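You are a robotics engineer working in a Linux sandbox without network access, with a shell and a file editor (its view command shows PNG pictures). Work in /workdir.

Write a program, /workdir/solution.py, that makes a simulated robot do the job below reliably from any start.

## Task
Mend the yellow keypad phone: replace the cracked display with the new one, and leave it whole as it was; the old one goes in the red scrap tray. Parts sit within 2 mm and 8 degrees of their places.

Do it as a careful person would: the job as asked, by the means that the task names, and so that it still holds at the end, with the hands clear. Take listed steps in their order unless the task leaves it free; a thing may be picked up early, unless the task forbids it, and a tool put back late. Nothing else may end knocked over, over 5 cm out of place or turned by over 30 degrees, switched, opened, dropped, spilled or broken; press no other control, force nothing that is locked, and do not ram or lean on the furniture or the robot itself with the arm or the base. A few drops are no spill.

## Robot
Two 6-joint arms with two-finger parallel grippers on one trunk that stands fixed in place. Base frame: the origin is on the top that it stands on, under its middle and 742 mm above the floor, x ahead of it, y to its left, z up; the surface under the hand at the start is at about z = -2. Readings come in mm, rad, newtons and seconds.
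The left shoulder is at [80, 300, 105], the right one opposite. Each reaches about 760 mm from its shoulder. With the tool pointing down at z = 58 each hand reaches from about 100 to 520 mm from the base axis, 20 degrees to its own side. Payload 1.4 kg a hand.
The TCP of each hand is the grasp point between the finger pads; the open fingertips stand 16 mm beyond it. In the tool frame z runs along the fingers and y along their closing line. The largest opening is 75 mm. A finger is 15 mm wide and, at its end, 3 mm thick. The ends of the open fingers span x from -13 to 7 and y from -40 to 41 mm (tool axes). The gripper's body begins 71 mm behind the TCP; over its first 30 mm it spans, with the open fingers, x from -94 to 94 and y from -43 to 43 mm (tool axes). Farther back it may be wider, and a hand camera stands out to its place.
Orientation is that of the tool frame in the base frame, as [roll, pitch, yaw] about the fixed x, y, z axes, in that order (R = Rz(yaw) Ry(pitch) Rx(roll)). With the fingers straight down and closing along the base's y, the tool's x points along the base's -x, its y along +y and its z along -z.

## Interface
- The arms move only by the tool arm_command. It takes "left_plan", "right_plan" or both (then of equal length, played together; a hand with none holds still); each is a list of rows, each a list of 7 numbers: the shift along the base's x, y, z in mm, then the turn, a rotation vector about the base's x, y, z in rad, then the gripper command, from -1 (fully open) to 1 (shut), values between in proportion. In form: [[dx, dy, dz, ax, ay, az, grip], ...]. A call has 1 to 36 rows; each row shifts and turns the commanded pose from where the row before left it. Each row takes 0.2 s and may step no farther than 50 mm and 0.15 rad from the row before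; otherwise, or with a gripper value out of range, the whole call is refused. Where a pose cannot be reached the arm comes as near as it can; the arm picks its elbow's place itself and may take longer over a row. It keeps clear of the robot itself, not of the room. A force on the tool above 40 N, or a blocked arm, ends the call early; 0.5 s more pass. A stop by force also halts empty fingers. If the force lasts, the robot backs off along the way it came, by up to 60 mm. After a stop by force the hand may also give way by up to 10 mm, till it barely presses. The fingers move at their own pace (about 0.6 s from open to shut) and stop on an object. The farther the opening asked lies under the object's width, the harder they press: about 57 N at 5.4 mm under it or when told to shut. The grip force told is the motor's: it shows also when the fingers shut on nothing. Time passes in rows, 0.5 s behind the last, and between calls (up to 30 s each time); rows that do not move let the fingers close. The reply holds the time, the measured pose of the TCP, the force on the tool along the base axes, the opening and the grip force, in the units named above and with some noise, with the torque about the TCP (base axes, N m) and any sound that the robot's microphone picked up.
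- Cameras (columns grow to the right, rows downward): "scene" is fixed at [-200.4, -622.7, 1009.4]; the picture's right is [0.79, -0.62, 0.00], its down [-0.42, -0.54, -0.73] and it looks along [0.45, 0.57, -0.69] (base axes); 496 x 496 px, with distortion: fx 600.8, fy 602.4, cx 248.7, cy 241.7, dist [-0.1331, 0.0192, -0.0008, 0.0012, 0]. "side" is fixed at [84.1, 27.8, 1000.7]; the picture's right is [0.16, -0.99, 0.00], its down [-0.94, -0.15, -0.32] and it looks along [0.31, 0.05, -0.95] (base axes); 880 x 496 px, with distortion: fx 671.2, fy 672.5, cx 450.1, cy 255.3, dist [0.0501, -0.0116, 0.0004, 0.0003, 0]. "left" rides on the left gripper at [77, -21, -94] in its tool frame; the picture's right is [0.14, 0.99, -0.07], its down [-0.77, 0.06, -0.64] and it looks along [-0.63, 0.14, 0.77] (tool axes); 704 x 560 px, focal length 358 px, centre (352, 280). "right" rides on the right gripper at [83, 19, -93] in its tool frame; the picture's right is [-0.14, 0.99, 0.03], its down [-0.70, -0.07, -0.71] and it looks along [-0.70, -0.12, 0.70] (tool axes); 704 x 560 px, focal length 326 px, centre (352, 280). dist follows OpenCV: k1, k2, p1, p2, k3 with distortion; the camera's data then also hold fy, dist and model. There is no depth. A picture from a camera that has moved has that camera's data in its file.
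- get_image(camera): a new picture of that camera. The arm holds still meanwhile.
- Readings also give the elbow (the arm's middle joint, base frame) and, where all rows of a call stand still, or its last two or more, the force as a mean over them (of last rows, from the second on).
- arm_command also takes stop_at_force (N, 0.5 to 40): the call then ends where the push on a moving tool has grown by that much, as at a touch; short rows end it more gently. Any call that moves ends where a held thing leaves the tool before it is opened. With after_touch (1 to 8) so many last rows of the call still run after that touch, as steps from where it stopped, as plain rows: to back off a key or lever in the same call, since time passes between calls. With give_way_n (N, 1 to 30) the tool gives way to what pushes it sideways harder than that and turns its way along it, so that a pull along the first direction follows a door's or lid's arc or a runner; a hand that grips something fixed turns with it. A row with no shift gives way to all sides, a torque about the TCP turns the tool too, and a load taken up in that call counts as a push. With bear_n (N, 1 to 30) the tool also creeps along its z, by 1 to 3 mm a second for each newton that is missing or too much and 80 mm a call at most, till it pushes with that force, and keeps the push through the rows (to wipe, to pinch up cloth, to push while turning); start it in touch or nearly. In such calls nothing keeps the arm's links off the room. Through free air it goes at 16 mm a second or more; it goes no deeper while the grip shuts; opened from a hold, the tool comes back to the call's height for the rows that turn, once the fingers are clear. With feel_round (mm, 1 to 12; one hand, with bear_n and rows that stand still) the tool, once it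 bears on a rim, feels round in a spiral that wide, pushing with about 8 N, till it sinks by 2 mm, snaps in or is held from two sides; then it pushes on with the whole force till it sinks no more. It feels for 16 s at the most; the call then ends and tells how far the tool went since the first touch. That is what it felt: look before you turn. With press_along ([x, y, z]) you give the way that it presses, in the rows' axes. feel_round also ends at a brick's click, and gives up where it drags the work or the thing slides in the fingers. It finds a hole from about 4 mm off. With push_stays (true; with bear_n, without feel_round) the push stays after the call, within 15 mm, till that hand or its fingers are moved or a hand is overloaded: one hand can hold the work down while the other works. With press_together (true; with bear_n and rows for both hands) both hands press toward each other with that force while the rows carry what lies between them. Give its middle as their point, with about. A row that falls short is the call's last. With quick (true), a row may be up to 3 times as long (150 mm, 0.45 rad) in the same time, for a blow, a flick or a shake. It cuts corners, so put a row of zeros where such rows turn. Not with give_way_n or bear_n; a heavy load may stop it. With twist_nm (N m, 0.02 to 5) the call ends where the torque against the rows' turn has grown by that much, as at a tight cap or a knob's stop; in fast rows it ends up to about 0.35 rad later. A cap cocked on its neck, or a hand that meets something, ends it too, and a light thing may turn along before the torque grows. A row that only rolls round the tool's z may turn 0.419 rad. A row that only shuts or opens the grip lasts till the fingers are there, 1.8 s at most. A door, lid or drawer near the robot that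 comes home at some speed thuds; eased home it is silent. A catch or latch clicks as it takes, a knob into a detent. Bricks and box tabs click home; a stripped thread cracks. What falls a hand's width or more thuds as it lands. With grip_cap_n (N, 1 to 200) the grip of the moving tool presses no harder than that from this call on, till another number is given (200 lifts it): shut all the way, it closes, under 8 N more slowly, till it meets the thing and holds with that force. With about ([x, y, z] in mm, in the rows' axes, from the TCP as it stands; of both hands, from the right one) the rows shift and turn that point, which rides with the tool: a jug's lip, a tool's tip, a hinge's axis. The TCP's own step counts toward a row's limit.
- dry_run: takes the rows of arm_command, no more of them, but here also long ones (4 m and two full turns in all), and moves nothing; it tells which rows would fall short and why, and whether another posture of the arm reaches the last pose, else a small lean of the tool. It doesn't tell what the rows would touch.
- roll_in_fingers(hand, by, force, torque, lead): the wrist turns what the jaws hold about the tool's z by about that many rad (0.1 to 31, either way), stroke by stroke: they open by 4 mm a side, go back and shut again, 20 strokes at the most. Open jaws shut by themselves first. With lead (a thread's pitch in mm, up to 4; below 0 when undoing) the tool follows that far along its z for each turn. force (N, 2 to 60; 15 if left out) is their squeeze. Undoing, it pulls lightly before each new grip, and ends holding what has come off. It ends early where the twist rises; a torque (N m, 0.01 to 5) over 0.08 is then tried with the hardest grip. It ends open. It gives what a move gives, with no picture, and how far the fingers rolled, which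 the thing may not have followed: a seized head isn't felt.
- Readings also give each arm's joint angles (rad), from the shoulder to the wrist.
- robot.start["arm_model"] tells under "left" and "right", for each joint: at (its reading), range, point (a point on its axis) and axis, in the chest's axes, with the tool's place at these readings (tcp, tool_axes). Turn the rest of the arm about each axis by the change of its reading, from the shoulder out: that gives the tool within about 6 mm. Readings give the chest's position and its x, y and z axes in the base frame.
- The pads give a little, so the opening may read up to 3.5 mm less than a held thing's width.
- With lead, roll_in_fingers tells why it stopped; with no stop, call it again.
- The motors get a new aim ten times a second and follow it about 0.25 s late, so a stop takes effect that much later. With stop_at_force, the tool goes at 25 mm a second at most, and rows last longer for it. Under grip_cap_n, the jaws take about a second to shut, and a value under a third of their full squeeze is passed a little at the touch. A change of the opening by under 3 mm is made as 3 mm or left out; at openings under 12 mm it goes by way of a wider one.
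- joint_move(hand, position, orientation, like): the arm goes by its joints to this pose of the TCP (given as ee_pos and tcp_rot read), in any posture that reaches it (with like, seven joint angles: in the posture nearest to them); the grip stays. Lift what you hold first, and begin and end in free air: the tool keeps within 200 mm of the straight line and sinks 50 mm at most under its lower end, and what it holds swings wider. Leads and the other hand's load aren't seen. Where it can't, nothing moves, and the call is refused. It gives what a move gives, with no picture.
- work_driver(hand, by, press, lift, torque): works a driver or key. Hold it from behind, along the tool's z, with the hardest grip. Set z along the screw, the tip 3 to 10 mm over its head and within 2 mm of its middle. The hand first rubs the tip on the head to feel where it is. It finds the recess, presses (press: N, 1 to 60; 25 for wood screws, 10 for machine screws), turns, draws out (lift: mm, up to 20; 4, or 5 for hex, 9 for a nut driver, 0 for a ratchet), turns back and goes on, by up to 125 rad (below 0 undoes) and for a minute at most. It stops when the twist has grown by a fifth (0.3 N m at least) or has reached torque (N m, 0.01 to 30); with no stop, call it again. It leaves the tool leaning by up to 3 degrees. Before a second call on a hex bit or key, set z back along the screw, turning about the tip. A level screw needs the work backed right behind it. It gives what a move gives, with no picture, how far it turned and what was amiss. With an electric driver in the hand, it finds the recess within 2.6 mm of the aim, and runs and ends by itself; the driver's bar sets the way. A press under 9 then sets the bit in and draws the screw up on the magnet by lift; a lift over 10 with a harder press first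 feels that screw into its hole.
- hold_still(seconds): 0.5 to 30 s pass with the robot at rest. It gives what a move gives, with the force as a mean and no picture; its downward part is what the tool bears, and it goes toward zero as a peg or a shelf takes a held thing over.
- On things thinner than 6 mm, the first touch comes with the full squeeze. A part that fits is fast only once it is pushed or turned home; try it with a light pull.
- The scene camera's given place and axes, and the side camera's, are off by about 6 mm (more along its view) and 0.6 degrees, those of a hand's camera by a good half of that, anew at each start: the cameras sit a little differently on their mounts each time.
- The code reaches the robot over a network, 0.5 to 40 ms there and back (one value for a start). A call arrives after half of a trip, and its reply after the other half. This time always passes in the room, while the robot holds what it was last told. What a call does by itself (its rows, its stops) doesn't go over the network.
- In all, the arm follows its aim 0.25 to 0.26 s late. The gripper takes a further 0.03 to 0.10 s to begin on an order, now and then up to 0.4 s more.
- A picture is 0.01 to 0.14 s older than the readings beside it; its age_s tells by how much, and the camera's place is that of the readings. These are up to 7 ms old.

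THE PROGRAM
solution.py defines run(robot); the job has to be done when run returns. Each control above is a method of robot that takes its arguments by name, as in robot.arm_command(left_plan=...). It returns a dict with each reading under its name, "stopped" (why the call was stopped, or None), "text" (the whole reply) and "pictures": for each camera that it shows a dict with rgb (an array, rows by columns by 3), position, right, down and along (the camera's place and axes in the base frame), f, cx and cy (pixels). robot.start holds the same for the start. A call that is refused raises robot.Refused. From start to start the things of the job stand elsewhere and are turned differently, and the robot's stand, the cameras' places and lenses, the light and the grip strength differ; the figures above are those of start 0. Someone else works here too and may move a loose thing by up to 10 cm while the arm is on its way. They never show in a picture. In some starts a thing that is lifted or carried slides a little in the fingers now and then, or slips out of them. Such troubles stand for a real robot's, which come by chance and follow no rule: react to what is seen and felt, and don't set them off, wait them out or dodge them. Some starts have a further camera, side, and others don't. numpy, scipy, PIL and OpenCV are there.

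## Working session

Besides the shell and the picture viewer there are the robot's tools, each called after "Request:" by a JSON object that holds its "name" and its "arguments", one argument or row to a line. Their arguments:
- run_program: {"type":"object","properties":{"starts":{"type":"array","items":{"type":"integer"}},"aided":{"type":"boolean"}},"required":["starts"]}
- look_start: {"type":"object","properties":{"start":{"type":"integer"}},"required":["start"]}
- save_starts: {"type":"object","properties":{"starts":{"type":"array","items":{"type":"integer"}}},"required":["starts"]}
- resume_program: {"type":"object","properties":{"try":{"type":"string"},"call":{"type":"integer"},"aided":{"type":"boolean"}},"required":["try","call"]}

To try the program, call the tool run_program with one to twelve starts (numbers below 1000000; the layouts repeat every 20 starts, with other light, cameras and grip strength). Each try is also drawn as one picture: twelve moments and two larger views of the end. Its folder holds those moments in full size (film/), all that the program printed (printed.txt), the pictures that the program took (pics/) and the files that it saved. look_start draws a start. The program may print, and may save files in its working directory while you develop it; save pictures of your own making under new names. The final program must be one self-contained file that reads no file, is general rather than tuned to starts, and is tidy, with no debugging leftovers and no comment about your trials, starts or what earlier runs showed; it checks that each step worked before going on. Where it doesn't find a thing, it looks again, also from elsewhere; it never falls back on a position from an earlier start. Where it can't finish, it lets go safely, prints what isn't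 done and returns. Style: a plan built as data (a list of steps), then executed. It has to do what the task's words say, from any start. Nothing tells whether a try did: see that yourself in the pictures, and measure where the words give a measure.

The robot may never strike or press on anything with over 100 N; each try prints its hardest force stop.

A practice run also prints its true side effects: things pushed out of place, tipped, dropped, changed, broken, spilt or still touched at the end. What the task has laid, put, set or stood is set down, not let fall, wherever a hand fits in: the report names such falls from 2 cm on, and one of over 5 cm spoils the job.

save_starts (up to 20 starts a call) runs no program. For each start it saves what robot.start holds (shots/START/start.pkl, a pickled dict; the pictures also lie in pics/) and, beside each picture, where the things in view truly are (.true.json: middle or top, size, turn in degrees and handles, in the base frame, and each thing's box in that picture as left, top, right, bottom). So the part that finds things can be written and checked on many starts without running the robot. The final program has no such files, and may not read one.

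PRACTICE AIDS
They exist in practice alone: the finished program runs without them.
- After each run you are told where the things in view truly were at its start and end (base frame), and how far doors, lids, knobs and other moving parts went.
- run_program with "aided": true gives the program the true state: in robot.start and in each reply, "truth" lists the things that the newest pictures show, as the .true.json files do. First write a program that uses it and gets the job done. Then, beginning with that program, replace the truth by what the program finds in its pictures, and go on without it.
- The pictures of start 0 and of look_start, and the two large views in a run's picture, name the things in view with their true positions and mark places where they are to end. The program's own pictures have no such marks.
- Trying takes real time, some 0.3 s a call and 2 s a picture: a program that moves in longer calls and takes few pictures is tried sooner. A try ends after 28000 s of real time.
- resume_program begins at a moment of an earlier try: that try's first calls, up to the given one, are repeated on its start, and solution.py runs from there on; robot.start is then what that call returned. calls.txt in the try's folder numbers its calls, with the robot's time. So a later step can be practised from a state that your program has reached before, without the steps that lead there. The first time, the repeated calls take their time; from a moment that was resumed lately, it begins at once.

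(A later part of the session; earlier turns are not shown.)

View /workdir/tmp/all_side.png

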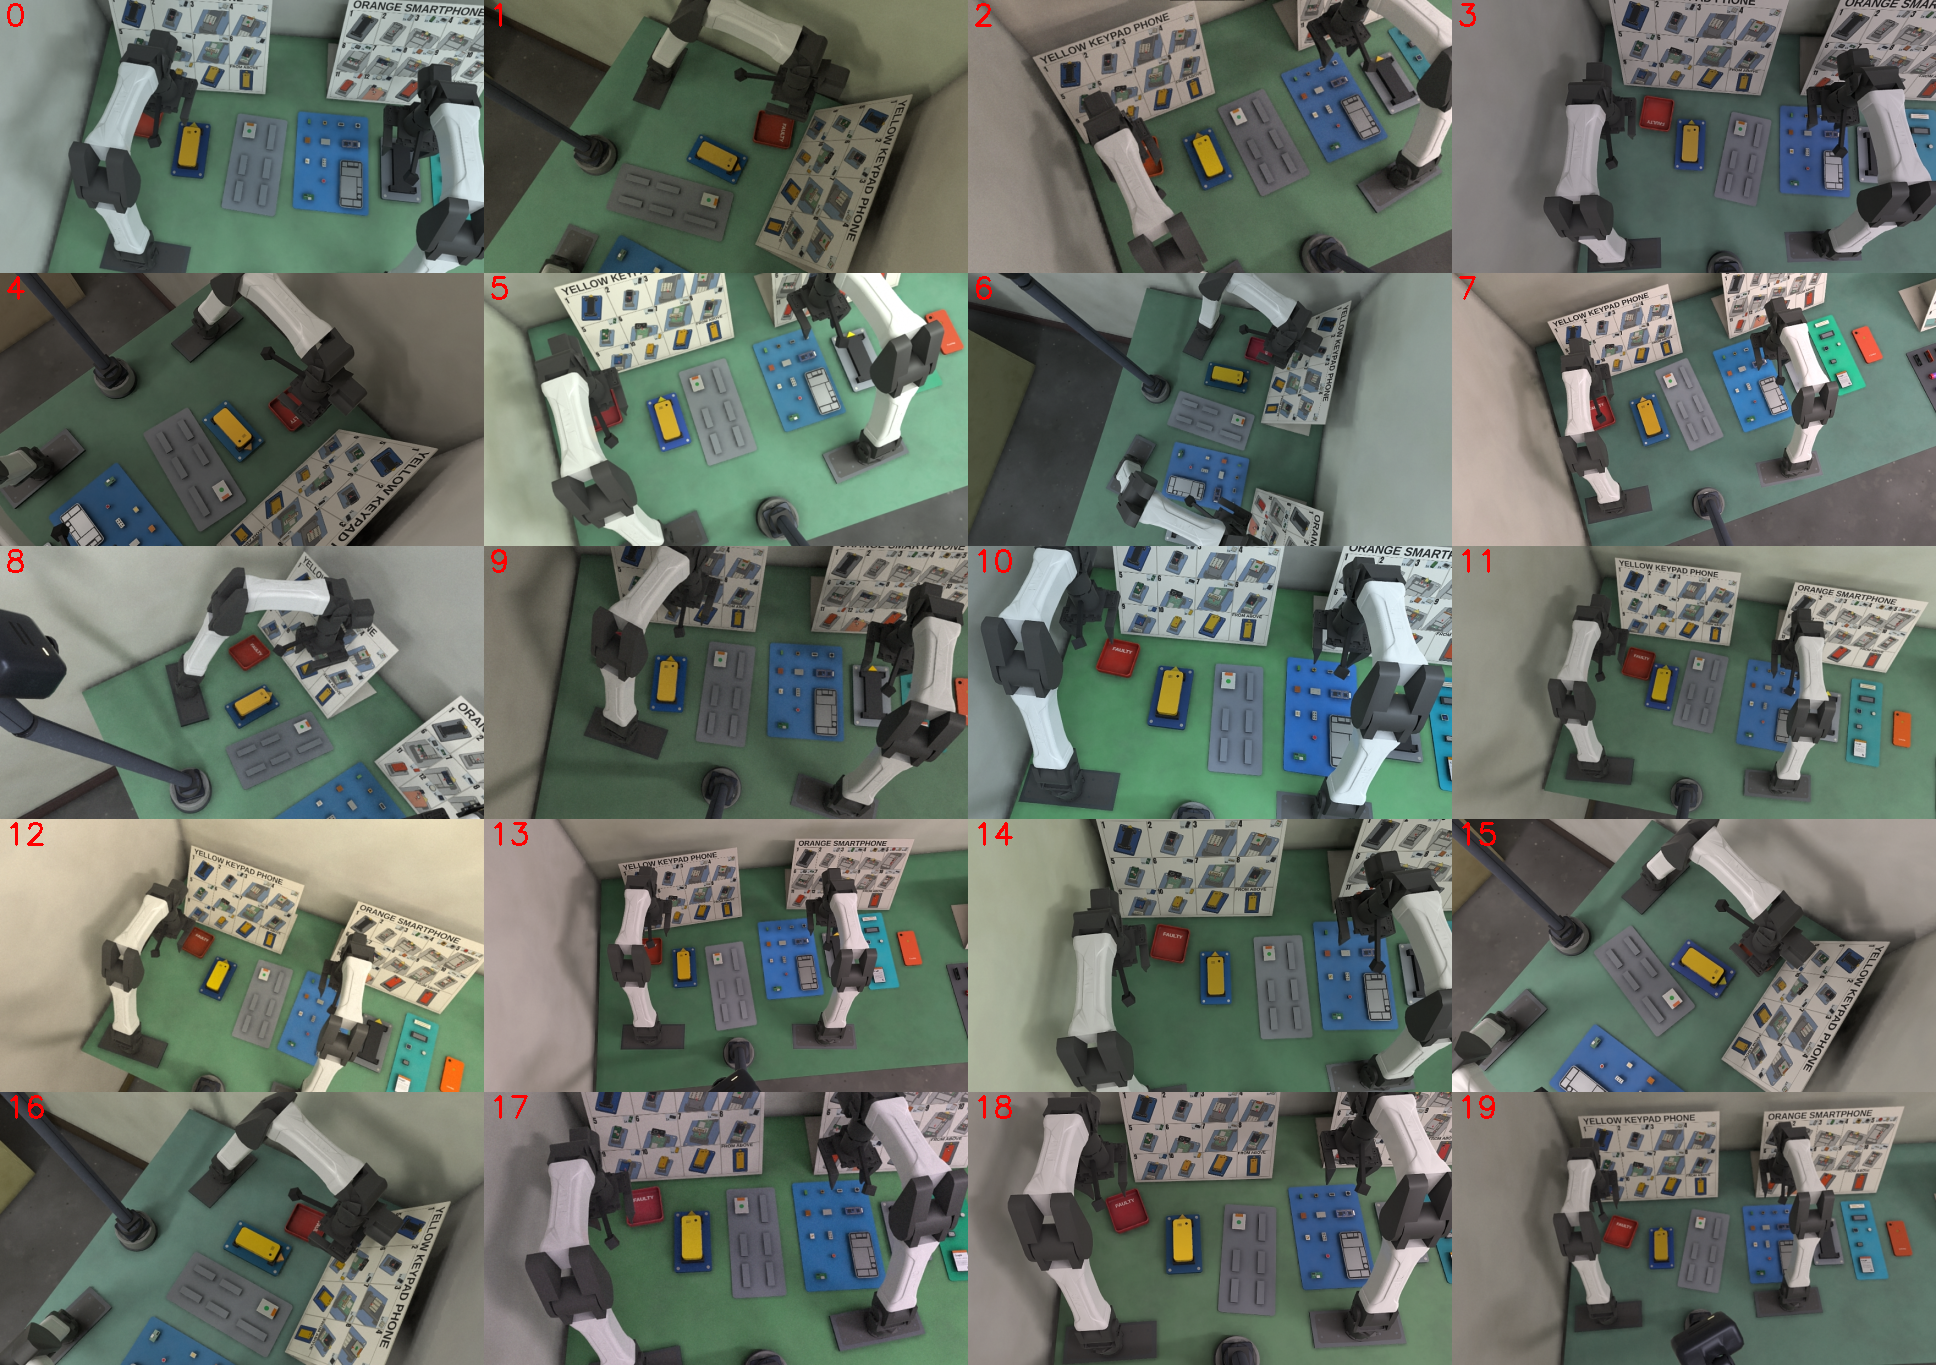

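View /workdir/tmp/all_scene.png

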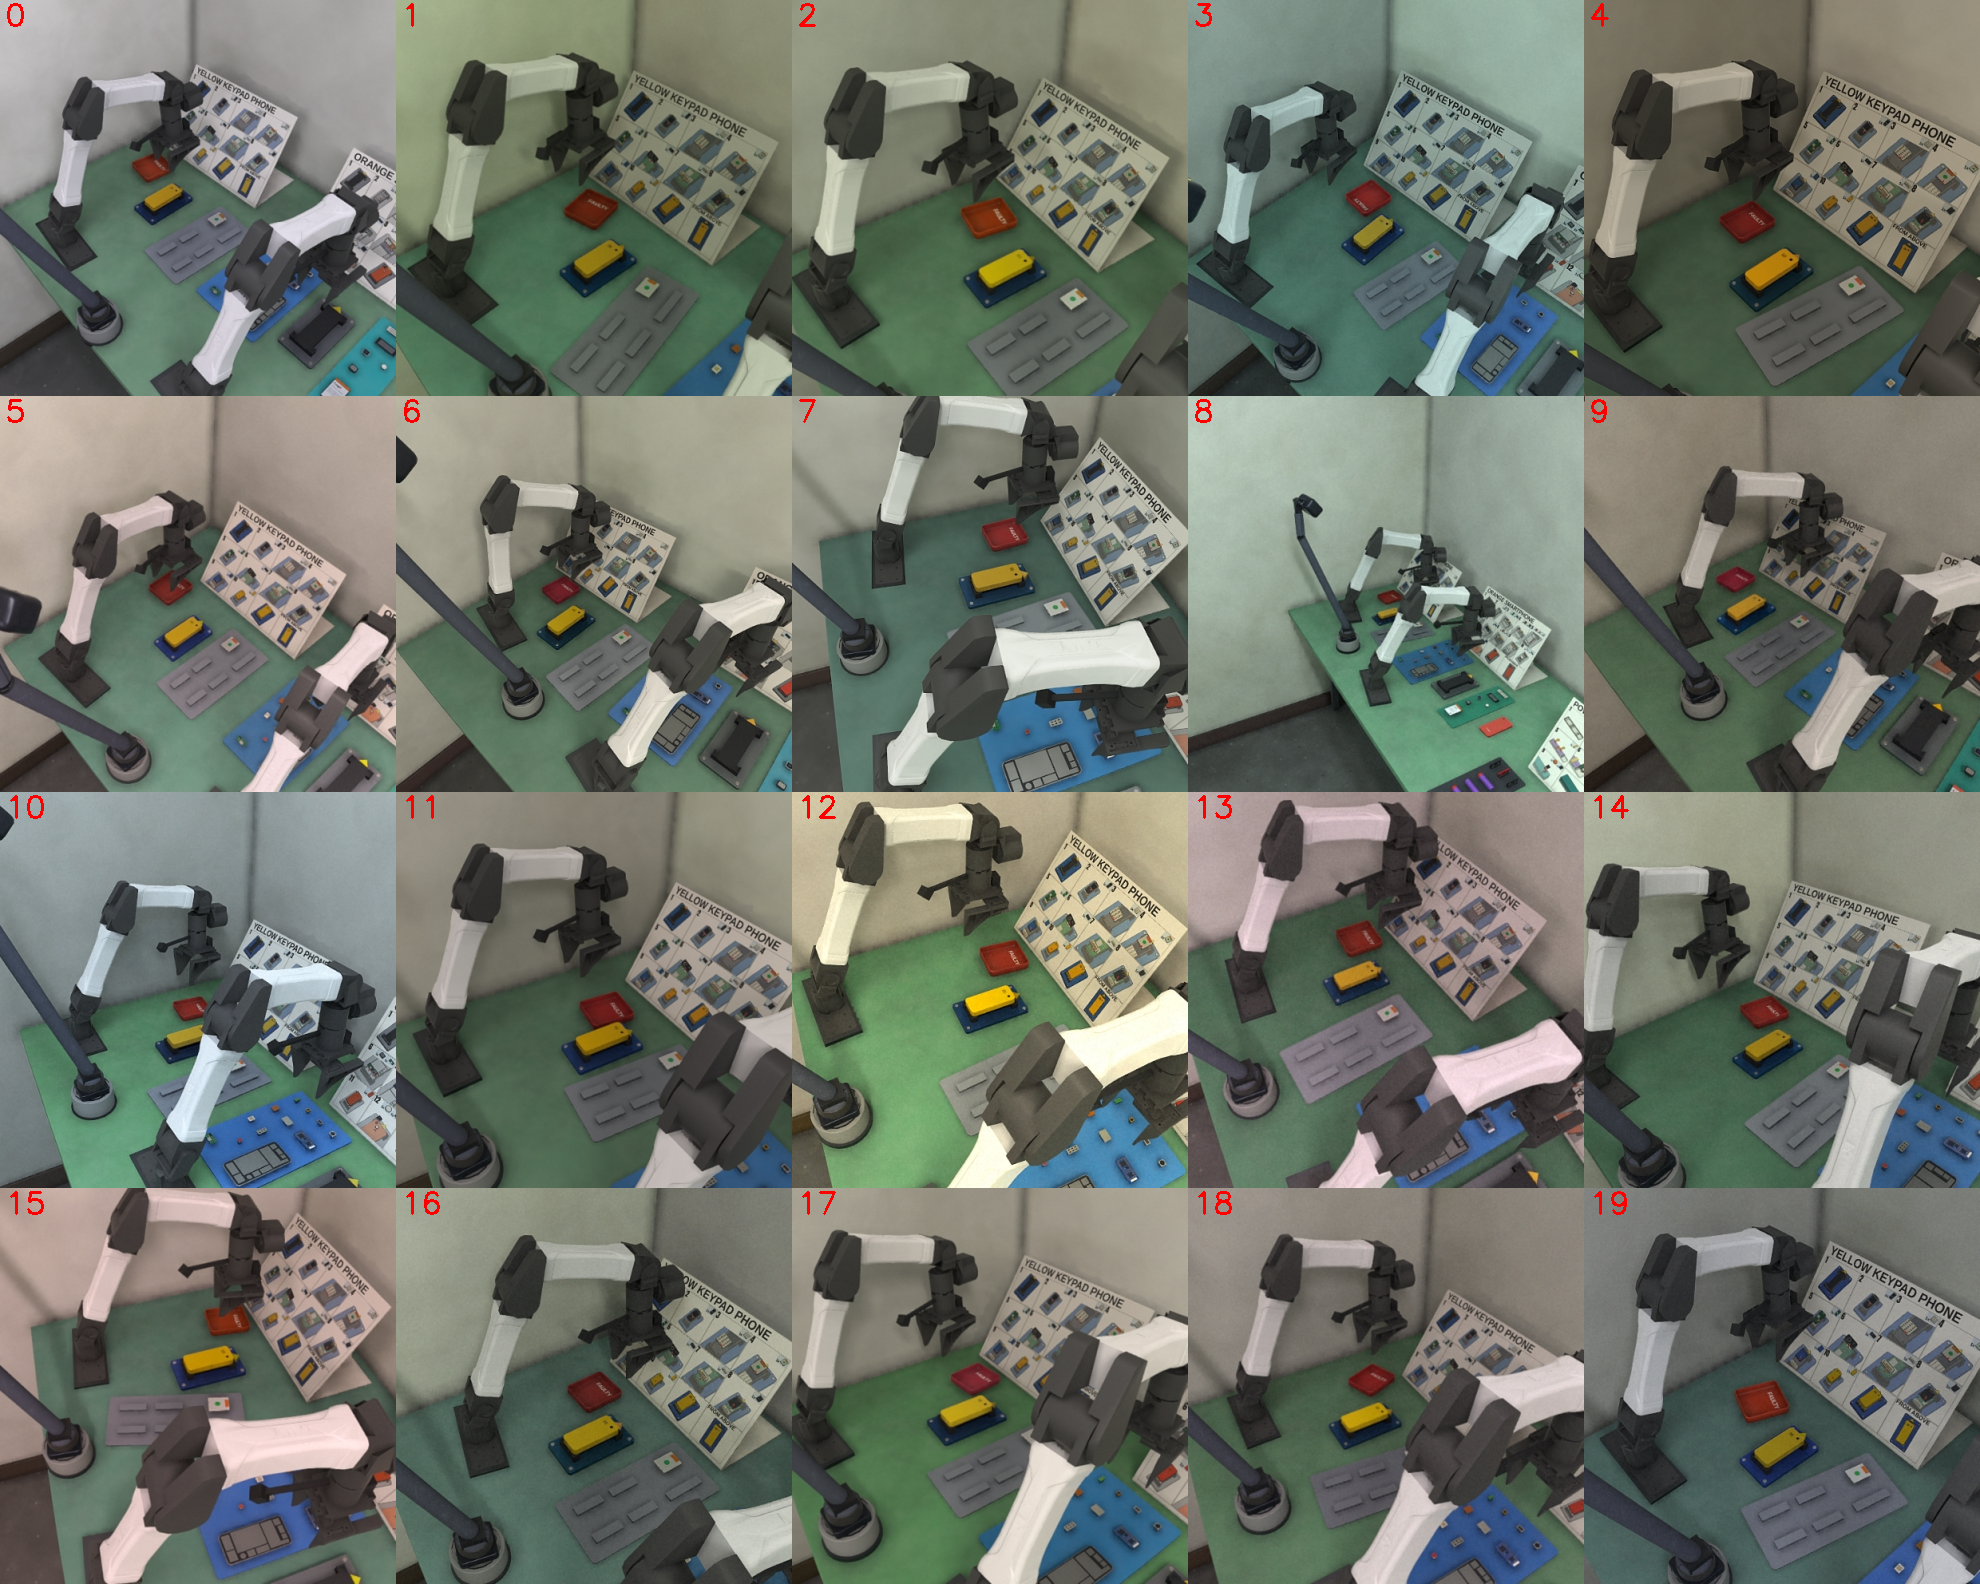

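```bash
cd /workdir; python3 -c "
import json,glob,pickle
for i in range(20):
    d={}
    for f in glob.glob(f'shots/{i}/pics/*.true.json'):
        for t in json.load(open(f))['things']:
            if 'centre' in t: d[t['name']]=t
    s=pickle.load(open(f'shots/{i}/start.pkl','rb'))
    print(i, s['left_ee_pos'], s['right_ee_pos'], list(s['pictures']), s['pictures']['left']['f'], s['pictures']['right']['f'])
    for n in ('new display','keypad phone front','yellow phone cover','red scrap tray','leaflet'):
        t=d.get(n)
        if t: print('   ',n,t['centre'],t['size'],t['yaw'],t['foot_top_z'])
    print('      ',[k for k in d if k not in ('new display','keypad phone front','yellow phone cover','red scrap tray','leaflet')])
"
```

```text
0 [398.5, 291.2, 114.7] [398.4, -292.0, 121.7] ['scene', 'right', 'left', 'side'] 358.0 326.2
    new display [440.0, 91.0, 11.0] [34.0, 44.0, 4.0] -90.0 [9.0, 13.0]
    keypad phone front [360.0, 244.0, 27.0] [47.0, 109.0, 9.0] -86.0 [22.0, 31.0]
    yellow phone cover [360.0, 244.0, 31.0] [47.0, 109.0, 14.0] -86.0 [24.0, 38.0]
    red scrap tray [424.0, 398.0, 9.0] [100.0, 103.0, 21.0] -93.0 [-2.0, 19.0]
    leaflet [638.0, 277.0, 128.0] [412.0, 189.0, 260.0] -85.0 [-2.0, 258.0]
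       ['small main board', 'small phone frame', 'rear camera', 'blue parts mat', 'phone earpiece', 'sim reader', 'large shield', 'vibration motor', 'front camera', 'memory card reader']
1 [399.4, 291.7, 115.3] [399.7, -293.4, 122.0] ['scene', 'right', 'left', 'side'] 378.4 400.0
    new display [338.0, -2.0, 11.0] [32.0, 42.0, 4.0] -84.0 [9.0, 13.0]
    keypad phone front [314.0, 113.0, 26.0] [45.0, 105.0, 9.0] -95.0 [21.0, 30.0]
    yellow phone cover [314.0, 113.0, 30.0] [45.0, 105.0, 13.0] -95.0 [23.0, 36.0]
    red scrap tray [433.0, 250.0, 8.0] [96.0, 104.0, 20.0] -82.0 [-2.0, 18.0]
    leaflet [603.0, 137.0, 130.0] [417.0, 191.0, 264.0] -95.0 [-2.0, 262.0]
       ['phone earpiece', 'front camera', 'rear camera', 'headphone jack', 'large shield', 'small main board', 'small shield', 'blue parts mat', 'memory card reader']
2 [397.2, 292.3, 116.9] [400.0, -294.2, 121.9] ['scene', 'right', 'left', 'side'] 374.0 388.5
    new display [426.0, -15.0, 5.0] [33.0, 43.0, 4.0] -95.0 [3.0, 7.0]
    keypad phone front [366.0, 121.0, 20.0] [46.0, 108.0, 9.0] -97.0 [15.0, 25.0]
    yellow phone cover [366.0, 121.0, 24.0] [46.0, 108.0, 14.0] -97.0 [18.0, 31.0]
    red scrap tray [454.0, 276.0, 2.0] [95.0, 108.0, 21.0] -106.0 [-8.0, 13.0]
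       ['phone earpiece', 'large shield', 'front camera', 'small main board', 'rear camera', 'headphone jack', 'small shield', 'sim reader', 'blue parts mat', 'memory card reader', 'vibration motor']
3 [399.0, 292.9, 115.2] [400.7, -292.7, 122.4] ['scene', 'right', 'left', 'side'] 390.4 404.8
    new display [428.0, -78.0, 13.0] [35.0, 45.0, 4.0] -105.0 [11.0, 15.0]
    yellow phone cover [383.0, 86.0, 34.0] [48.0, 112.0, 14.0] -96.0 [26.0, 41.0]
    red scrap tray [488.0, 190.0, 11.0] [98.0, 106.0, 22.0] 78.0 [0.0, 22.0]
       ['large shield', 'small shield', 'front camera', 'sim reader', 'phone earpiece', 'small main board', 'blue parts mat', 'headphone jack', 'memory card reader', 'rear camera', 'vibration motor', 'small phone frame']
4 [400.1, 292.2, 116.8] [398.2, -291.7, 122.9] ['scene', 'right', 'left', 'side'] 373.2 406.9
    new display [439.0, 1.0, 6.0] [34.0, 44.0, 4.0] -102.0 [4.0, 8.0]
    keypad phone front [339.0, 134.0, 21.0] [47.0, 111.0, 9.0] -93.0 [16.0, 26.0]
    yellow phone cover [339.0, 134.0, 25.0] [47.0, 111.0, 14.0] -93.0 [18.0, 33.0]
    red scrap tray [410.0, 295.0, 3.0] [93.0, 103.0, 21.0] -95.0 [-8.0, 13.0]
       ['small main board', 'phone earpiece', 'large shield', 'rear camera', 'front camera', 'blue parts mat', 'sim reader', 'small shield', 'headphone jack', 'memory card reader', 'small phone frame']
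5 [399.5, 293.1, 114.4] [399.6, -292.6, 121.5] ['scene', 'right', 'left', 'side'] 404.7 377.4
    new display [426.0, 53.0, 8.0] [33.0, 42.0, 4.0] -95.0 [6.0, 10.0]
    keypad phone front [356.0, 169.0, 22.0] [45.0, 105.0, 9.0] -95.0 [17.0, 26.0]
    yellow phone cover [356.0, 169.0, 26.0] [45.0, 105.0, 13.0] -95.0 [19.0, 33.0]
    red scrap tray [461.0, 331.0, 5.0] [96.0, 108.0, 21.0] -92.0 [-6.0, 15.0]
       ['rear camera', 'small main board', 'phone earpiece', 'large shield', 'front camera', 'blue parts mat', 'sim reader', 'headphone jack', 'small shield', 'small phone frame', 'memory card reader']
6 [305.2, 292.2, 115.1] [400.2, -293.1, 121.5] ['scene', 'right', 'left', 'side'] 358.9 334.8
    new display [341.0, 32.0, 9.0] [36.0, 47.0, 4.0] -82.0 [7.0, 11.0]
    keypad phone front [228.0, 170.0, 25.0] [50.0, 117.0, 10.0] -76.0 [20.0, 30.0]
    yellow phone cover [228.0, 170.0, 30.0] [50.0, 117.0, 15.0] -76.0 [23.0, 37.0]
    red scrap tray [297.0, 329.0, 5.0] [92.0, 105.0, 21.0] -81.0 [-5.0, 16.0]
    leaflet [477.0, 281.0, 123.0] [407.0, 187.0, 257.0] -79.0 [-5.0, 252.0]
       ['small main board', 'rear camera', 'phone earpiece', 'large shield', 'blue parts mat', 'small phone frame', 'front camera', 'sim reader', 'vibration motor', 'small shield']
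7 [398.7, 292.0, 115.1] [398.6, -292.6, 121.8] ['scene', 'right', 'left', 'side'] 348.0 393.1
    new display [450.0, 43.0, 12.0] [37.0, 47.0, 4.0] -78.0 [10.0, 14.0]
    keypad phone front [325.0, 141.0, 31.0] [51.0, 118.0, 10.0] -82.0 [26.0, 36.0]
    yellow phone cover [325.0, 141.0, 35.0] [51.0, 118.0, 15.0] -82.0 [28.0, 43.0]
    red scrap tray [381.0, 315.0, 10.0] [94.0, 106.0, 21.0] -80.0 [0.0, 21.0]
       ['small main board', 'blue parts mat', 'sim reader', 'small phone frame', 'large shield', 'vibration motor', 'memory card reader', 'rear camera', 'phone earpiece', 'small shield', 'front camera']
8 [389.4, 220.3, 126.9] [400.5, -293.7, 121.5] ['scene', 'right', 'left', 'side'] 339.0 336.6
    new display [352.0, 80.0, 4.0] [31.0, 41.0, 4.0] -83.0 [2.0, 5.0]
    keypad phone front [236.0, 191.0, 17.0] [44.0, 102.0, 9.0] -76.0 [13.0, 22.0]
    yellow phone cover [236.0, 191.0, 21.0] [44.0, 102.0, 13.0] -76.0 [15.0, 28.0]
    red scrap tray [287.0, 374.0, 1.0] [94.0, 108.0, 22.0] -72.0 [-9.0, 12.0]
    leaflet [484.0, 299.0, 118.0] [402.0, 184.0, 254.0] -78.0 [-9.0, 245.0]
       ['small main board', 'rear camera', 'small phone frame', 'phone earpiece', 'blue parts mat', 'large shield', 'sim reader', 'front camera', 'small shield', 'memory card reader']
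9 [390.2, 218.6, 125.2] [400.3, -292.9, 121.7] ['scene', 'right', 'left', 'side'] 391.9 370.9
    new display [341.0, 113.0, 10.0] [35.0, 45.0, 4.0] -79.0 [8.0, 12.0]
    yellow phone cover [227.0, 232.0, 31.0] [48.0, 113.0, 14.0] -76.0 [24.0, 39.0]
    red scrap tray [275.0, 414.0, 8.0] [99.0, 103.0, 22.0] -74.0 [-2.0, 19.0]
    leaflet [649.0, -288.0, 123.0] [399.0, 183.0, 252.0] -75.0 [-2.0, 249.0]
       ['small main board', 'rear camera', 'small phone frame', 'phone earpiece', 'blue parts mat', 'large shield', 'sim reader', 'front camera', 'vibration motor', 'grey parts mat']
10 [400.5, 292.1, 115.3] [398.8, -293.1, 122.3] ['scene', 'right', 'left', 'side'] 333.8 358.5
    new display [371.0, -52.0, 12.0] [36.0, 47.0, 4.0] -88.0 [10.0, 14.0]
    keypad phone front [311.0, 95.0, 29.0] [50.0, 118.0, 10.0] -91.0 [24.0, 34.0]
    yellow phone cover [311.0, 95.0, 34.0] [50.0, 118.0, 15.0] -91.0 [27.0, 42.0]
    red scrap tray [407.0, 255.0, 9.0] [96.0, 102.0, 21.0] -97.0 [-1.0, 19.0]
       ['front camera', 'large shield', 'phone earpiece', 'headphone jack', 'small shield', 'small main board', 'rear camera', 'sim reader', 'blue parts mat', 'memory card reader', 'vibration motor']
11 [399.0, 292.8, 114.6] [400.1, -292.3, 121.8] ['scene', 'right', 'left', 'side'] 364.7 365.8
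    new display [460.0, 1.0, 5.0] [35.0, 45.0, 4.0] -98.0 [3.0, 7.0]
    keypad phone front [364.0, 123.0, 21.0] [48.0, 113.0, 10.0] -95.0 [16.0, 26.0]
    yellow phone cover [364.0, 123.0, 26.0] [48.0, 113.0, 14.0] -95.0 [18.0, 33.0]
    red scrap tray [441.0, 217.0, 2.0] [100.0, 107.0, 21.0] -99.0 [-8.0, 13.0]
       ['large shield', 'small main board', 'phone earpiece', 'front camera', 'rear camera', 'sim reader', 'blue parts mat', 'small shield', 'headphone jack', 'memory card reader', 'vibration motor']
12 [399.7, 291.0, 116.1] [399.8, -293.1, 121.1] ['scene', 'right', 'left', 'side'] 390.3 356.5
    new display [448.0, -46.0, 3.0] [33.0, 43.0, 4.0] -90.0 [1.0, 5.0]
    keypad phone front [381.0, 110.0, 19.0] [46.0, 107.0, 9.0] -95.0 [14.0, 23.0]
    yellow phone cover [381.0, 110.0, 23.0] [46.0, 107.0, 14.0] -95.0 [16.0, 30.0]
    red scrap tray [489.0, 235.0, 1.0] [94.0, 103.0, 21.0] -100.0 [-9.0, 12.0]
       ['large shield', 'small main board', 'sim reader', 'blue parts mat', 'phone earpiece', 'small shield', 'front camera', 'memory card reader', 'rear camera', 'headphone jack', 'vibration motor']
13 [399.6, 292.3, 120.8] [400.5, -293.5, 122.2] ['scene', 'right', 'left', 'side'] 361.4 343.1
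    new display [342.0, 76.0, 10.0] [32.0, 41.0, 4.0] -81.0 [9.0, 12.0]
    keypad phone front [310.0, 199.0, 25.0] [44.0, 103.0, 9.0] -85.0 [21.0, 30.0]
    yellow phone cover [310.0, 199.0, 30.0] [44.0, 103.0, 13.0] -85.0 [23.0, 36.0]
    red scrap tray [371.0, 334.0, 9.0] [98.0, 102.0, 22.0] -87.0 [-2.0, 20.0]
    leaflet [575.0, 193.0, 124.0] [398.0, 183.0, 251.0] -81.0 [-2.0, 250.0]
       ['small main board', 'rear camera', 'phone earpiece', 'small phone frame', 'blue parts mat', 'large shield', 'sim reader', 'front camera', 'vibration motor', 'small shield']
14 [398.9, 292.0, 115.7] [400.4, -292.9, 122.4] ['scene', 'right', 'left', 'side'] 358.7 401.5
    new display [423.0, -89.0, 11.0] [32.0, 42.0, 4.0] -95.0 [9.0, 12.0]
    keypad phone front [375.0, 73.0, 25.0] [45.0, 105.0, 9.0] -96.0 [20.0, 29.0]
    yellow phone cover [375.0, 73.0, 29.0] [45.0, 105.0, 13.0] -96.0 [22.0, 36.0]
    red scrap tray [490.0, 190.0, 8.0] [98.0, 102.0, 21.0] -108.0 [-3.0, 18.0]
       ['large shield', 'small shield', 'front camera', 'headphone jack', 'sim reader', 'memory card reader', 'phone earpiece', 'small main board', 'blue parts mat', 'rear camera', 'vibration motor']
15 [399.6, 292.9, 115.6] [399.0, -292.6, 122.4] ['scene', 'right', 'left', 'side'] 393.0 396.4
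    new display [345.0, 62.0, 7.0] [36.0, 47.0, 4.0] -100.0 [5.0, 9.0]
    keypad phone front [349.0, 185.0, 25.0] [50.0, 117.0, 10.0] -84.0 [20.0, 30.0]
    yellow phone cover [349.0, 185.0, 30.0] [50.0, 117.0, 15.0] -84.0 [22.0, 37.0]
    red scrap tray [440.0, 342.0, 5.0] [94.0, 110.0, 21.0] -91.0 [-6.0, 16.0]
       ['small phone frame', 'small main board', 'blue parts mat', 'sim reader', 'vibration motor', 'large shield', 'rear camera', 'phone earpiece', 'memory card reader', 'small shield', 'front camera']
16 [400.0, 292.8, 114.5] [398.3, -292.8, 121.6] ['scene', 'right', 'left', 'side'] 338.5 359.9
    new display [416.0, 72.0, 9.0] [36.0, 47.0, 4.0] -79.0 [7.0, 11.0]
    keypad phone front [286.0, 186.0, 26.0] [50.0, 117.0, 10.0] -78.0 [21.0, 31.0]
    yellow phone cover [286.0, 186.0, 31.0] [50.0, 117.0, 15.0] -78.0 [23.0, 38.0]
    red scrap tray [350.0, 331.0, 6.0] [95.0, 105.0, 21.0] -76.0 [-5.0, 16.0]
    leaflet [569.0, 244.0, 128.0] [421.0, 193.0, 266.0] -78.0 [-5.0, 261.0]
       ['small main board', 'small phone frame', 'blue parts mat', 'rear camera', 'sim reader', 'large shield', 'phone earpiece', 'vibration motor', 'memory card reader', 'front camera']
17 [400.0, 291.5, 114.8] [398.7, -292.0, 121.9] ['scene', 'right', 'left', 'side'] 330.2 360.4
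    new display [438.0, -34.0, 3.0] [36.0, 47.0, 4.0] -98.0 [1.0, 5.0]
    keypad phone front [363.0, 116.0, 21.0] [50.0, 118.0, 10.0] -98.0 [16.0, 26.0]
    yellow phone cover [363.0, 116.0, 26.0] [50.0, 118.0, 15.0] -98.0 [18.0, 33.0]
    red scrap tray [487.0, 233.0, 1.0] [99.0, 103.0, 22.0] -90.0 [-10.0, 12.0]
       ['large shield', 'phone earpiece', 'front camera', 'small main board', 'rear camera', 'headphone jack', 'small shield', 'sim reader', 'blue parts mat', 'memory card reader', 'vibration motor']
18 [399.0, 292.3, 115.5] [400.2, -291.9, 122.8] ['scene', 'right', 'left', 'side'] 331.8 363.6
    new display [350.0, -35.0, 8.0] [35.0, 45.0, 4.0] -97.0 [6.0, 10.0]
    keypad phone front [298.0, 117.0, 25.0] [48.0, 112.0, 10.0] -90.0 [20.0, 29.0]
    yellow phone cover [298.0, 117.0, 29.0] [48.0, 112.0, 14.0] -90.0 [22.0, 36.0]
    red scrap tray [400.0, 267.0, 6.0] [93.0, 108.0, 21.0] -71.0 [-5.0, 16.0]
       ['phone earpiece', 'front camera', 'rear camera', 'large shield', 'small main board', 'headphone jack', 'small shield', 'sim reader', 'blue parts mat', 'memory card reader', 'vibration motor']
19 [399.4, 291.6, 115.0] [399.6, -292.6, 122.3] ['scene', 'right', 'left', 'side'] 327.9 348.7
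    new display [366.0, -32.0, 6.0] [32.0, 42.0, 4.0] -104.0 [5.0, 8.0]
    keypad phone front [283.0, 113.0, 21.0] [45.0, 104.0, 9.0] -92.0 [17.0, 26.0]
    yellow phone cover [283.0, 113.0, 26.0] [45.0, 104.0, 13.0] -92.0 [19.0, 32.0]
    red scrap tray [353.0, 254.0, 4.0] [98.0, 105.0, 20.0] -111.0 [-6.0, 15.0]
       ['phone earpiece', 'front camera', 'rear camera', 'headphone jack', 'large shield', 'small main board', 'small shield', 'sim reader', 'blue parts mat', 'memory card reader', 'vibration motor']
```

```bash
cd /workdir; cat > solution.py <<'EOF'
import numpy as np, pickle
from scipy.spatial.transform import Rotation as Rot
DOWN=np.array([[-1,0,0],[0,1,0],[0,0,-1.]])
def rv(v): return Rot.from_rotvec(v).as_matrix()
def run(robot):
    s=robot.start
    st={'p':np.array(s['left_ee_pos']),'R':Rot.from_euler('xyz',s['left_tcp_rot']).as_matrix()}
    log=[]
    def go(p,R,g=-1,step=30):
        d=np.array(p)-st['p']; w=Rot.from_matrix(R@st['R'].T).as_rotvec()
        n=int(max(1,np.ceil(np.linalg.norm(d)/step),np.ceil(np.linalg.norm(w)/0.1)))
        r=robot.arm_command(left_plan=[[*(d/n),*(w/n),g]]*n)
        st['p']=np.array(p,float); st['R']=R
        Rm=Rot.from_euler('xyz',r['left_tcp_rot']).as_matrix()
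        print('go',p,'->',np.round(np.array(r['left_ee_pos'])-p,1),np.round(np.degrees(Rot.from_matrix(Rm@R.T).as_rotvec()),2),r['left_contact_force'],r['stopped'],list(r['pictures']))
        return r
    def pic():
        r=robot.get_image(camera='left'); log.append(r); return r
    r=go([380,290,300],rv([0,-0.5,0])@DOWN); print(r['text']); print(r.keys())
    r=pic(); print(r['text']); print(r.keys())
    for y in (380,280,180):
        for x,z in ((560,310),(500,220),(470,140)):
            go([x,y,z],rv([0,-0.7,0])@DOWN); pic()
        go([430,y,300],rv([0,-0.7,0])@DOWN)
    go([360,244,200],DOWN)
    for p in ([360,244,120],[330,244,90],[360,244,70],[390,244,70],[310,244,70],[360,150,70],[360,91,100],[300,70,100],[440,91,60]):
        go(p,DOWN); pic()
    go([360,244,100],DOWN)
    for a in (1.4,-1.4):
        go([360,244,70],rv([0,0,a])@DOWN); pic()
    pickle.dump([{k:(v if k!='pictures' else {c:{a:b for a,b in q.items() if a!='rgb'} for c,q in v.items()}) for k,v in r.items()} for r in log],open('log.pkl','wb'))
EOF
```

```text
(no output)
```

Request:
{"name": "run_program", "arguments": {
  "starts": [0],
  "aided": true
}}

```text
start 0: the program ran to its end; ended at 42 s after 47 calls; force stops 0; side effects: none; picture: runs/002_start0/film.png
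truly, at the start (base frame, mm): new display middle [440.0, 91.0, 11.0], turned -90.0 degrees; keypad phone front middle [360.0, 244.0, 27.0], turned -86.0 degrees; yellow phone cover middle [360.0, 244.0, 31.0], turned -86.0 degrees; red scrap tray top [424.0, 398.0, 2.0], turned -93.0 degrees; small main board middle [445.0, -197.0, 11.0], turned -86.0 degrees; small phone frame middle [333.0, -206.0, 11.0], turned -86.0 degrees; red scrap tray middle [424.0, 398.0, 9.0], turned -93.0 degrees; rear camera middle [503.0, -211.0, 12.0], turned -86.0 degrees; blue parts mat middle [391.0, -150.0, 4.0], turned -86.0 degrees; phone earpiece middle [500.0, -165.0, 11.0], turned -86.0 degrees; sim reader middle [380.0, -128.0, 11.0], turned -86.0 degrees; large shield middle [441.0, -126.0, 11.0], turned -86.0 degrees; vibration motor middle [328.0, -132.0, 11.0], turned -86.0 degrees; front camera middle [497.0, -119.0, 11.0], turned -86.0 degrees; leaflet middle [638.0, 277.0, 128.0], turned -85.0 degrees; memory card reader middle [377.0, -82.0, 11.0], turned -86.0 degrees
truly, at the end (base frame, mm): new display middle [440.0, 91.0, 11.0], turned -90.0 degrees; keypad phone front middle [360.0, 244.0, 27.0], turned -86.0 degrees; yellow phone cover middle [360.0, 244.0, 31.0], turned -86.0 degrees; red scrap tray top [424.0, 398.0, 2.0], turned -93.0 degrees; small main board middle [445.0, -197.0, 11.0], turned -86.0 degrees; small phone frame middle [333.0, -206.0, 11.0], turned -86.0 degrees; rear camera middle [503.0, -211.0, 12.0], turned -86.0 degrees; blue parts mat middle [391.0, -150.0, 4.0], turned -86.0 degrees; grey parts mat middle [352.0, 59.0, 4.0], turned -90.0 degrees; phone earpiece middle [500.0, -165.0, 11.0], turned -86.0 degrees; sim reader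 middle [380.0, -128.0, 11.0], turned -86.0 degrees; large shield middle [441.0, -126.0, 11.0], turned -86.0 degrees; vibration motor middle [328.0, -132.0, 11.0], turned -86.0 degrees; front camera middle [497.0, -119.0, 11.0], turned -86.0 degrees; memory card reader middle [377.0, -82.0, 11.0], turned -86.0 degrees; small shield middle [438.0, -76.0, 11.0], turned -86.0 degrees
ight_wrist_torque', 'right_opening', 'right_grip_force', 'right_joint angles', 'right_elbow', "left joints allow a turn about the tool's z of", 'chest position', 'chest axes', 'truth', 'pictures'])
taken
dict_keys(['stopped', 'text', 'taken', 'truth', 'pictures'])
go [560, 380, 310] -> [-110.5  -52.5   -5.9] [0.51 6.99 0.83] [-3.3, -1.6, -4.1] None []
go [500, 380, 220] -> [-112.7  -55.8  -12.5] [0.27 9.28 0.65] [5.2, -1.6, 3.3] None []
go [470, 380, 140] -> [-113.8  -53.3  -13.1] [0.23 9.4  0.56] [6.0, -1.9, 1.9] None []
go [430, 380, 300] -> [-98.4 -51.   -5.8] [0.88 3.5  0.73] [-3.0, -1.7, -5.4] None []
go [560, 280, 310] -> [-103.3  -54.7   -2.5] [-0.96  4.3  -1.2 ] [-5.9, 2.7, -8.3] None []
go [500, 280, 220] -> [-111.7  -52.2  -11.9] [ 0.25  9.34 -0.89] [5.2, 0.8, 3.8] None []
go [470, 280, 140] -> [-112.4  -51.8  -14.1] [ 0.45  9.62 -0.87] [5.5, 0.2, 1.5] None []
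go [430, 280, 300] -> [-97.  -53.2  -4. ] [-1.34  3.72 -0.84] [-2.6, 3.3, -6.2] None []
go [560, 180, 310] -> [-139.7  -24.6   -8.4] [-0.93  5.5  -0.81] [-6.2, 4.4, -9.8] None []
go [500, 180, 220] -> [-148.8  -21.   -22.4] [ 1.21  9.61 -1.06] [5.2, -1.6, 3.7] None []
go [470, 180, 140] -> [-149.1  -20.7  -19. ] [ 1.38  9.32 -0.81] [4.0, -1.4, 2.1] None []
go [430, 180, 300] -> [-137.5  -29.7  -11.6] [-2.09  4.63 -0.99] [-1.4, 3.7, -3.9] None []
go [360, 244, 200] -> [-84.6 -74.7  59.8] [ -0.54 -24.98   0.61] [1.8, -3.5, 3.6] None []
go [360, 244, 120] -> [-97.9 -65.   55.2] [  2.11 -20.92  -0.03] [2.2, -4.8, 4.2] None []
go [330, 244, 90] -> [-95.6 -67.   56.6] [  0.68 -21.21  -0.94] [3.3, -1.1, 2.8] None []
go [360, 244, 70] -> [-96.5 -70.3  63.1] [  0.24 -23.32   0.73] [-1.9, -2.0, 3.8] None []
go [390, 244, 70] -> [-103.   -65.1   48.7] [  1.87 -21.42   0.77] [-3.6, 1.6, -3.0] None []
go [310, 244, 70] -> [-87.3 -79.5  61. ] [ -2.33 -23.36  -1.16] [4.5, -1.7, 3.0] None []
go [360, 150, 70] -> [-97.3 -61.6  54.3] [  0.18 -21.2   -0.65] [-2.7, 3.7, -2.9] None []
go [360, 91, 100] -> [-90.4 -73.3  57.7] [ -2.46 -23.09  -0.47] [-2.0, 7.0, -4.6] None []
go [300, 70, 100] -> [-93.7 -72.3  56.1] [ -1.72 -22.16  -1.13] [-0.7, 5.7, -2.1] None []
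go [440, 91, 60] -> [-97.9 -60.6  56.1] [  1.49 -22.68   0.76] [-5.3, 5.2, -1.6] None []
go [360, 244, 100] -> [-80.9 -74.8  61. ] [ -0.57 -25.22   1.19] [1.9, -3.9, 3.8] None []
go [360, 244, 70] -> [-90.8 -67.4  56. ] [22.93 -5.16 -2.43] [-4.6, 3.3, -4.2] None []
go [360, 244, 70] -> [-92.1 -69.4  53.2] [-22.09  -4.69   1.44] [-5.2, 0.0, -3.4] None []
```

```bash
cd /workdir; ls -R runs/002_start0 | head -80; head -50 runs/002_start0/printed.txt; head -20 runs/002_start0/calls.txt
```

```text
runs/002_start0:
calls.txt
film
film.png
log.pkl
pics
printed.txt
solution.py

runs/002_start0/film:
00_0s.png
01_6s.png
02_6s.png
03_12s.png
04_18s.png
05_24s.png
06_24s.png
07_29s.png
08_36s.png
09_42s.png
10_42s.png
11_42s.png

runs/002_start0/pics:
000_left.json
000_left.png
000_right.json
000_right.png
000_scene.json
000_scene.png
000_side.json
000_side.png
002_left.json
002_left.png
004_left.json
004_left.png
006_left.json
006_left.png
009_left.json
009_left.png
012_left.json
012_left.png
014_left.json
014_left.png
017_left.json
017_left.png
020_left.json
020_left.png
022_left.json
022_left.png
025_left.json
025_left.png
029_left.json
029_left.png
031_left.json
031_left.png
034_left.json
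034_left.png
036_left.json
036_left.png
038_left.json
038_left.png
040_left.json
040_left.png
042_left.json
042_left.png
045_left.json
045_left.png
047_left.json
047_left.png
051_left.json
051_left.png
054_left.json
054_left.png
go [380, 290, 300] -> [ 8.3  0.2 -8.8] [-0.89  0.29 -0.69] [-0.1, 1.7, -3.2] None []
time: 2.0
left_ee_pos: [388.3, 290.2, 291.2]
left_tcp_rot: [-3.124, 0.495, 3.138]
left_contact_force: [-0.1, 1.7, -3.2]
left_wrist_torque: [-0.07, -0.14, -0.06]
left_opening: 75.1
left_grip_force: 0.0
left_joint angles: [0.023, 0.134, 0.0, 1.005, 1.506, 1.562, 0.017]
left_elbow: [114.9, 299.1, 367.0]
right_ee_pos: [398.5, -291.8, 121.7]
right_tcp_rot: [3.121, -0.013, 3.131]
right_contact_force: [0.9, 0.2, 0.2]
right_wrist_torque: [-0.03, 0.01, 0.03]
right_opening: 75.1
right_grip_force: 0.0
right_joint angles: [0.01, 0.447, 0.0, 1.29, 1.417, 1.55, 0.021]
right_elbow: [194.0, -299.0, 343.1]
left joints allow a turn about the tool's z of: [0.0, 0.0]
chest position: [0.0, -0.0, 105.0]
chest axes: [[1.0, 0.0, 0.0], [0.0, 1.0, 0.0], [0.0, 0.0, 1.0]]
dict_keys(['stopped', 'text', 'time', 'left_ee_pos', 'left_tcp_rot', 'left_contact_force', 'left_wrist_torque', 'left_opening', 'left_grip_force', 'left_joint angles', 'left_elbow', 'right_ee_pos', 'right_tcp_rot', 'right_contact_force', 'right_wrist_torque', 'right_opening', 'right_grip_force', 'right_joint angles', 'right_elbow', "left joints allow a turn about the tool's z of", 'chest position', 'chest axes', 'truth', 'pictures'])
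taken
dict_keys(['stopped', 'text', 'taken', 'truth', 'pictures'])
go [560, 380, 310] -> [-110.5  -52.5   -5.9] [0.51 6.99 0.83] [-3.3, -1.6, -4.1] None []
go [500, 380, 220] -> [-112.7  -55.8  -12.5] [0.27 9.28 0.65] [5.2, -1.6, 3.3] None []
go [470, 380, 140] -> [-113.8  -53.3  -13.1] [0.23 9.4  0.56] [6.0, -1.9, 1.9] None []
go [430, 380, 300] -> [-98.4 -51.   -5.8] [0.88 3.5  0.73] [-3.0, -1.7, -5.4] None []
go [560, 280, 310] -> [-103.3  -54.7   -2.5] [-0.96  4.3  -1.2 ] [-5.9, 2.7, -8.3] None []
go [500, 280, 220] -> [-111.7  -52.2  -11.9] [ 0.25  9.34 -0.89] [5.2, 0.8, 3.8] None []
go [470, 280, 140] -> [-112.4  -51.8  -14.1] [ 0.45  9.62 -0.87] [5.5, 0.2, 1.5] None []
go [430, 280, 300] -> [-97.  -53.2  -4. ] [-1.34  3.72 -0.84] [-2.6, 3.3, -6.2] None []
go [560, 180, 310] -> [-139.7  -24.6   -8.4] [-0.93  5.5  -0.81] [-6.2, 4.4, -9.8] None []
go [500, 180, 220] -> [-148.8  -21.   -22.4] [ 1.21  9.61 -1.06] [5.2, -1.6, 3.7] None []
go [470, 180, 140] -> [-149.1  -20.7  -19. ] [ 1.38  9.32 -0.81] [4.0, -1.4, 2.1] None []
go [430, 180, 300] -> [-137.5  -29.7  -11.6] [-2.09  4.63 -0.99] [-1.4, 3.7, -3.9] None []
go [360, 244, 200] -> [-84.6 -74.7  59.8] [ -0.54 -24.98   0.61] [1.8, -3.5, 3.6] None []
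go [360, 244, 120] -> [-97.9 -65.   55.2] [  2.11 -20.92  -0.03] [2.2, -4.8, 4.2] None []
go [330, 244, 90] -> [-95.6 -67.   56.6] [  0.68 -21.21  -0.94] [3.3, -1.1, 2.8] None []
go [360, 244, 70] -> [-96.5 -70.3  63.1] [  0.24 -23.32   0.73] [-1.9, -2.0, 3.8] None []
go [390, 244, 70] -> [-103.   -65.1   48.7] [  1.87 -21.42   0.77] [-3.6, 1.6, -3.0] None []
go [310, 244, 70] -> [-87.3 -79.5  61. ] [ -2.33 -23.36  -1.16] [4.5, -1.7, 3.0] None []
go [360, 150, 70] -> [-97.3 -61.6  54.3] [  0.18 -21.2   -0.65] [-2.7, 3.7, -2.9] None []
go [360, 91, 100] -> [-90.4 -73.3  57.7] [ -2.46 -23.09  -0.47] [-2.0, 7.0, -4.6] None []
go [300, 70, 100] -> [-93.7 -72.3  56.1] [ -1.72 -22.16  -1.13] [-0.7, 5.7, -2.1] None []
go [440, 91, 60] -> [-97.9 -60.6  56.1] [  1.49 -22.68   0.76] [-5.3, 5.2, -1.6] None []
go [360, 244, 100] -> [-80.9 -74.8  61. ] [ -0.57 -25.22   1.19] [1.9, -3.9, 3.8] None []
go [360, 244, 70] -> [-90.8 -67.4  56. ] [22.93 -5.16 -2.43] [-4.6, 3.3, -4.2] None []
go [360, 244, 70] -> [-92.1 -69.4  53.2] [-22.09  -4.69   1.44] [-5.2, 0.0, -3.4] None []
1 2.0 s arm_command
2 2.0 s get_image
3 3.3 s arm_command
4 3.3 s get_image
5 4.7 s arm_command
6 4.7 s get_image
7 5.8 s arm_command
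8 5.8 s get_image
9 7.5 s arm_command
10 9.3 s arm_command
11 9.3 s get_image
12 10.7 s arm_command
13 10.7 s get_image
14 11.8 s arm_command
15 11.8 s get_image
16 13.6 s arm_command
17 15.2 s arm_command
18 15.2 s get_image
19 16.5 s arm_command
20 16.5 s get_image
```

View /workdir/runs/002_start0/film.png

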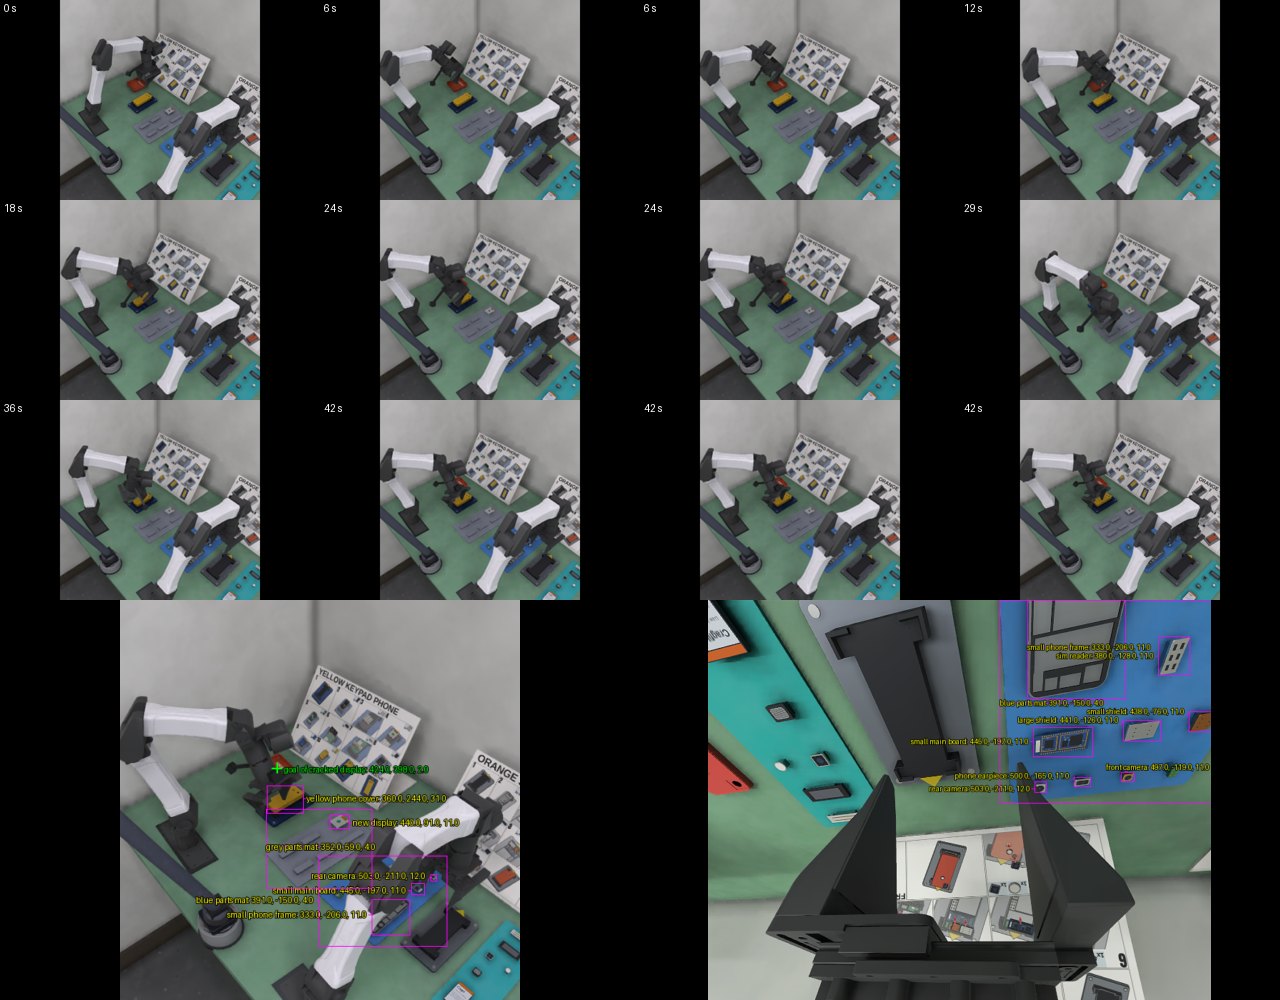

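```bash
cd /workdir; cat > mont.py <<'EOF'
import cv2, numpy as np, sys
def mont(files,out,cols=3,scale=1.0,flip=True,crop=None):
    ims=[]
    for f in files:
        im=cv2.imread(f) if isinstance(f,str) else f
        if flip: im=im[::-1,::-1].copy()
        if crop: im=im[crop[1]:crop[3],crop[0]:crop[2]].copy()
        if scale!=1: im=cv2.resize(im,None,fx=scale,fy=scale,interpolation=cv2.INTER_AREA if scale<1 else cv2.INTER_CUBIC)
        if isinstance(f,str): cv2.putText(im,f.split('/')[-1][:-4],(5,18),0,0.6,(0,0,255),2)
        ims.append(im)
    h=max(i.shape[0] for i in ims); w=max(i.shape[1] for i in ims)
    ims=[cv2.copyMakeBorder(i,0,h-i.shape[0],0,w-i.shape[1],0) for i in ims]
    while len(ims)%cols: ims.append(np.zeros_like(ims[0]))
    cv2.imwrite(out,np.vstack([np.hstack(ims[j:j+cols]) for j in range(0,len(ims),cols)]))
if __name__=='__main__':
    mont(sys.argv[5:],sys.argv[1],int(sys.argv[2]),float(sys.argv[3]),int(sys.argv[4]))
EOF
python3 mont.py tmp/m.png 3 0.9 1 $(ls runs/002_start0/pics/0{02,04,06,12,14,17,20,22,25}_left.png)
```

```text
(no output)
```

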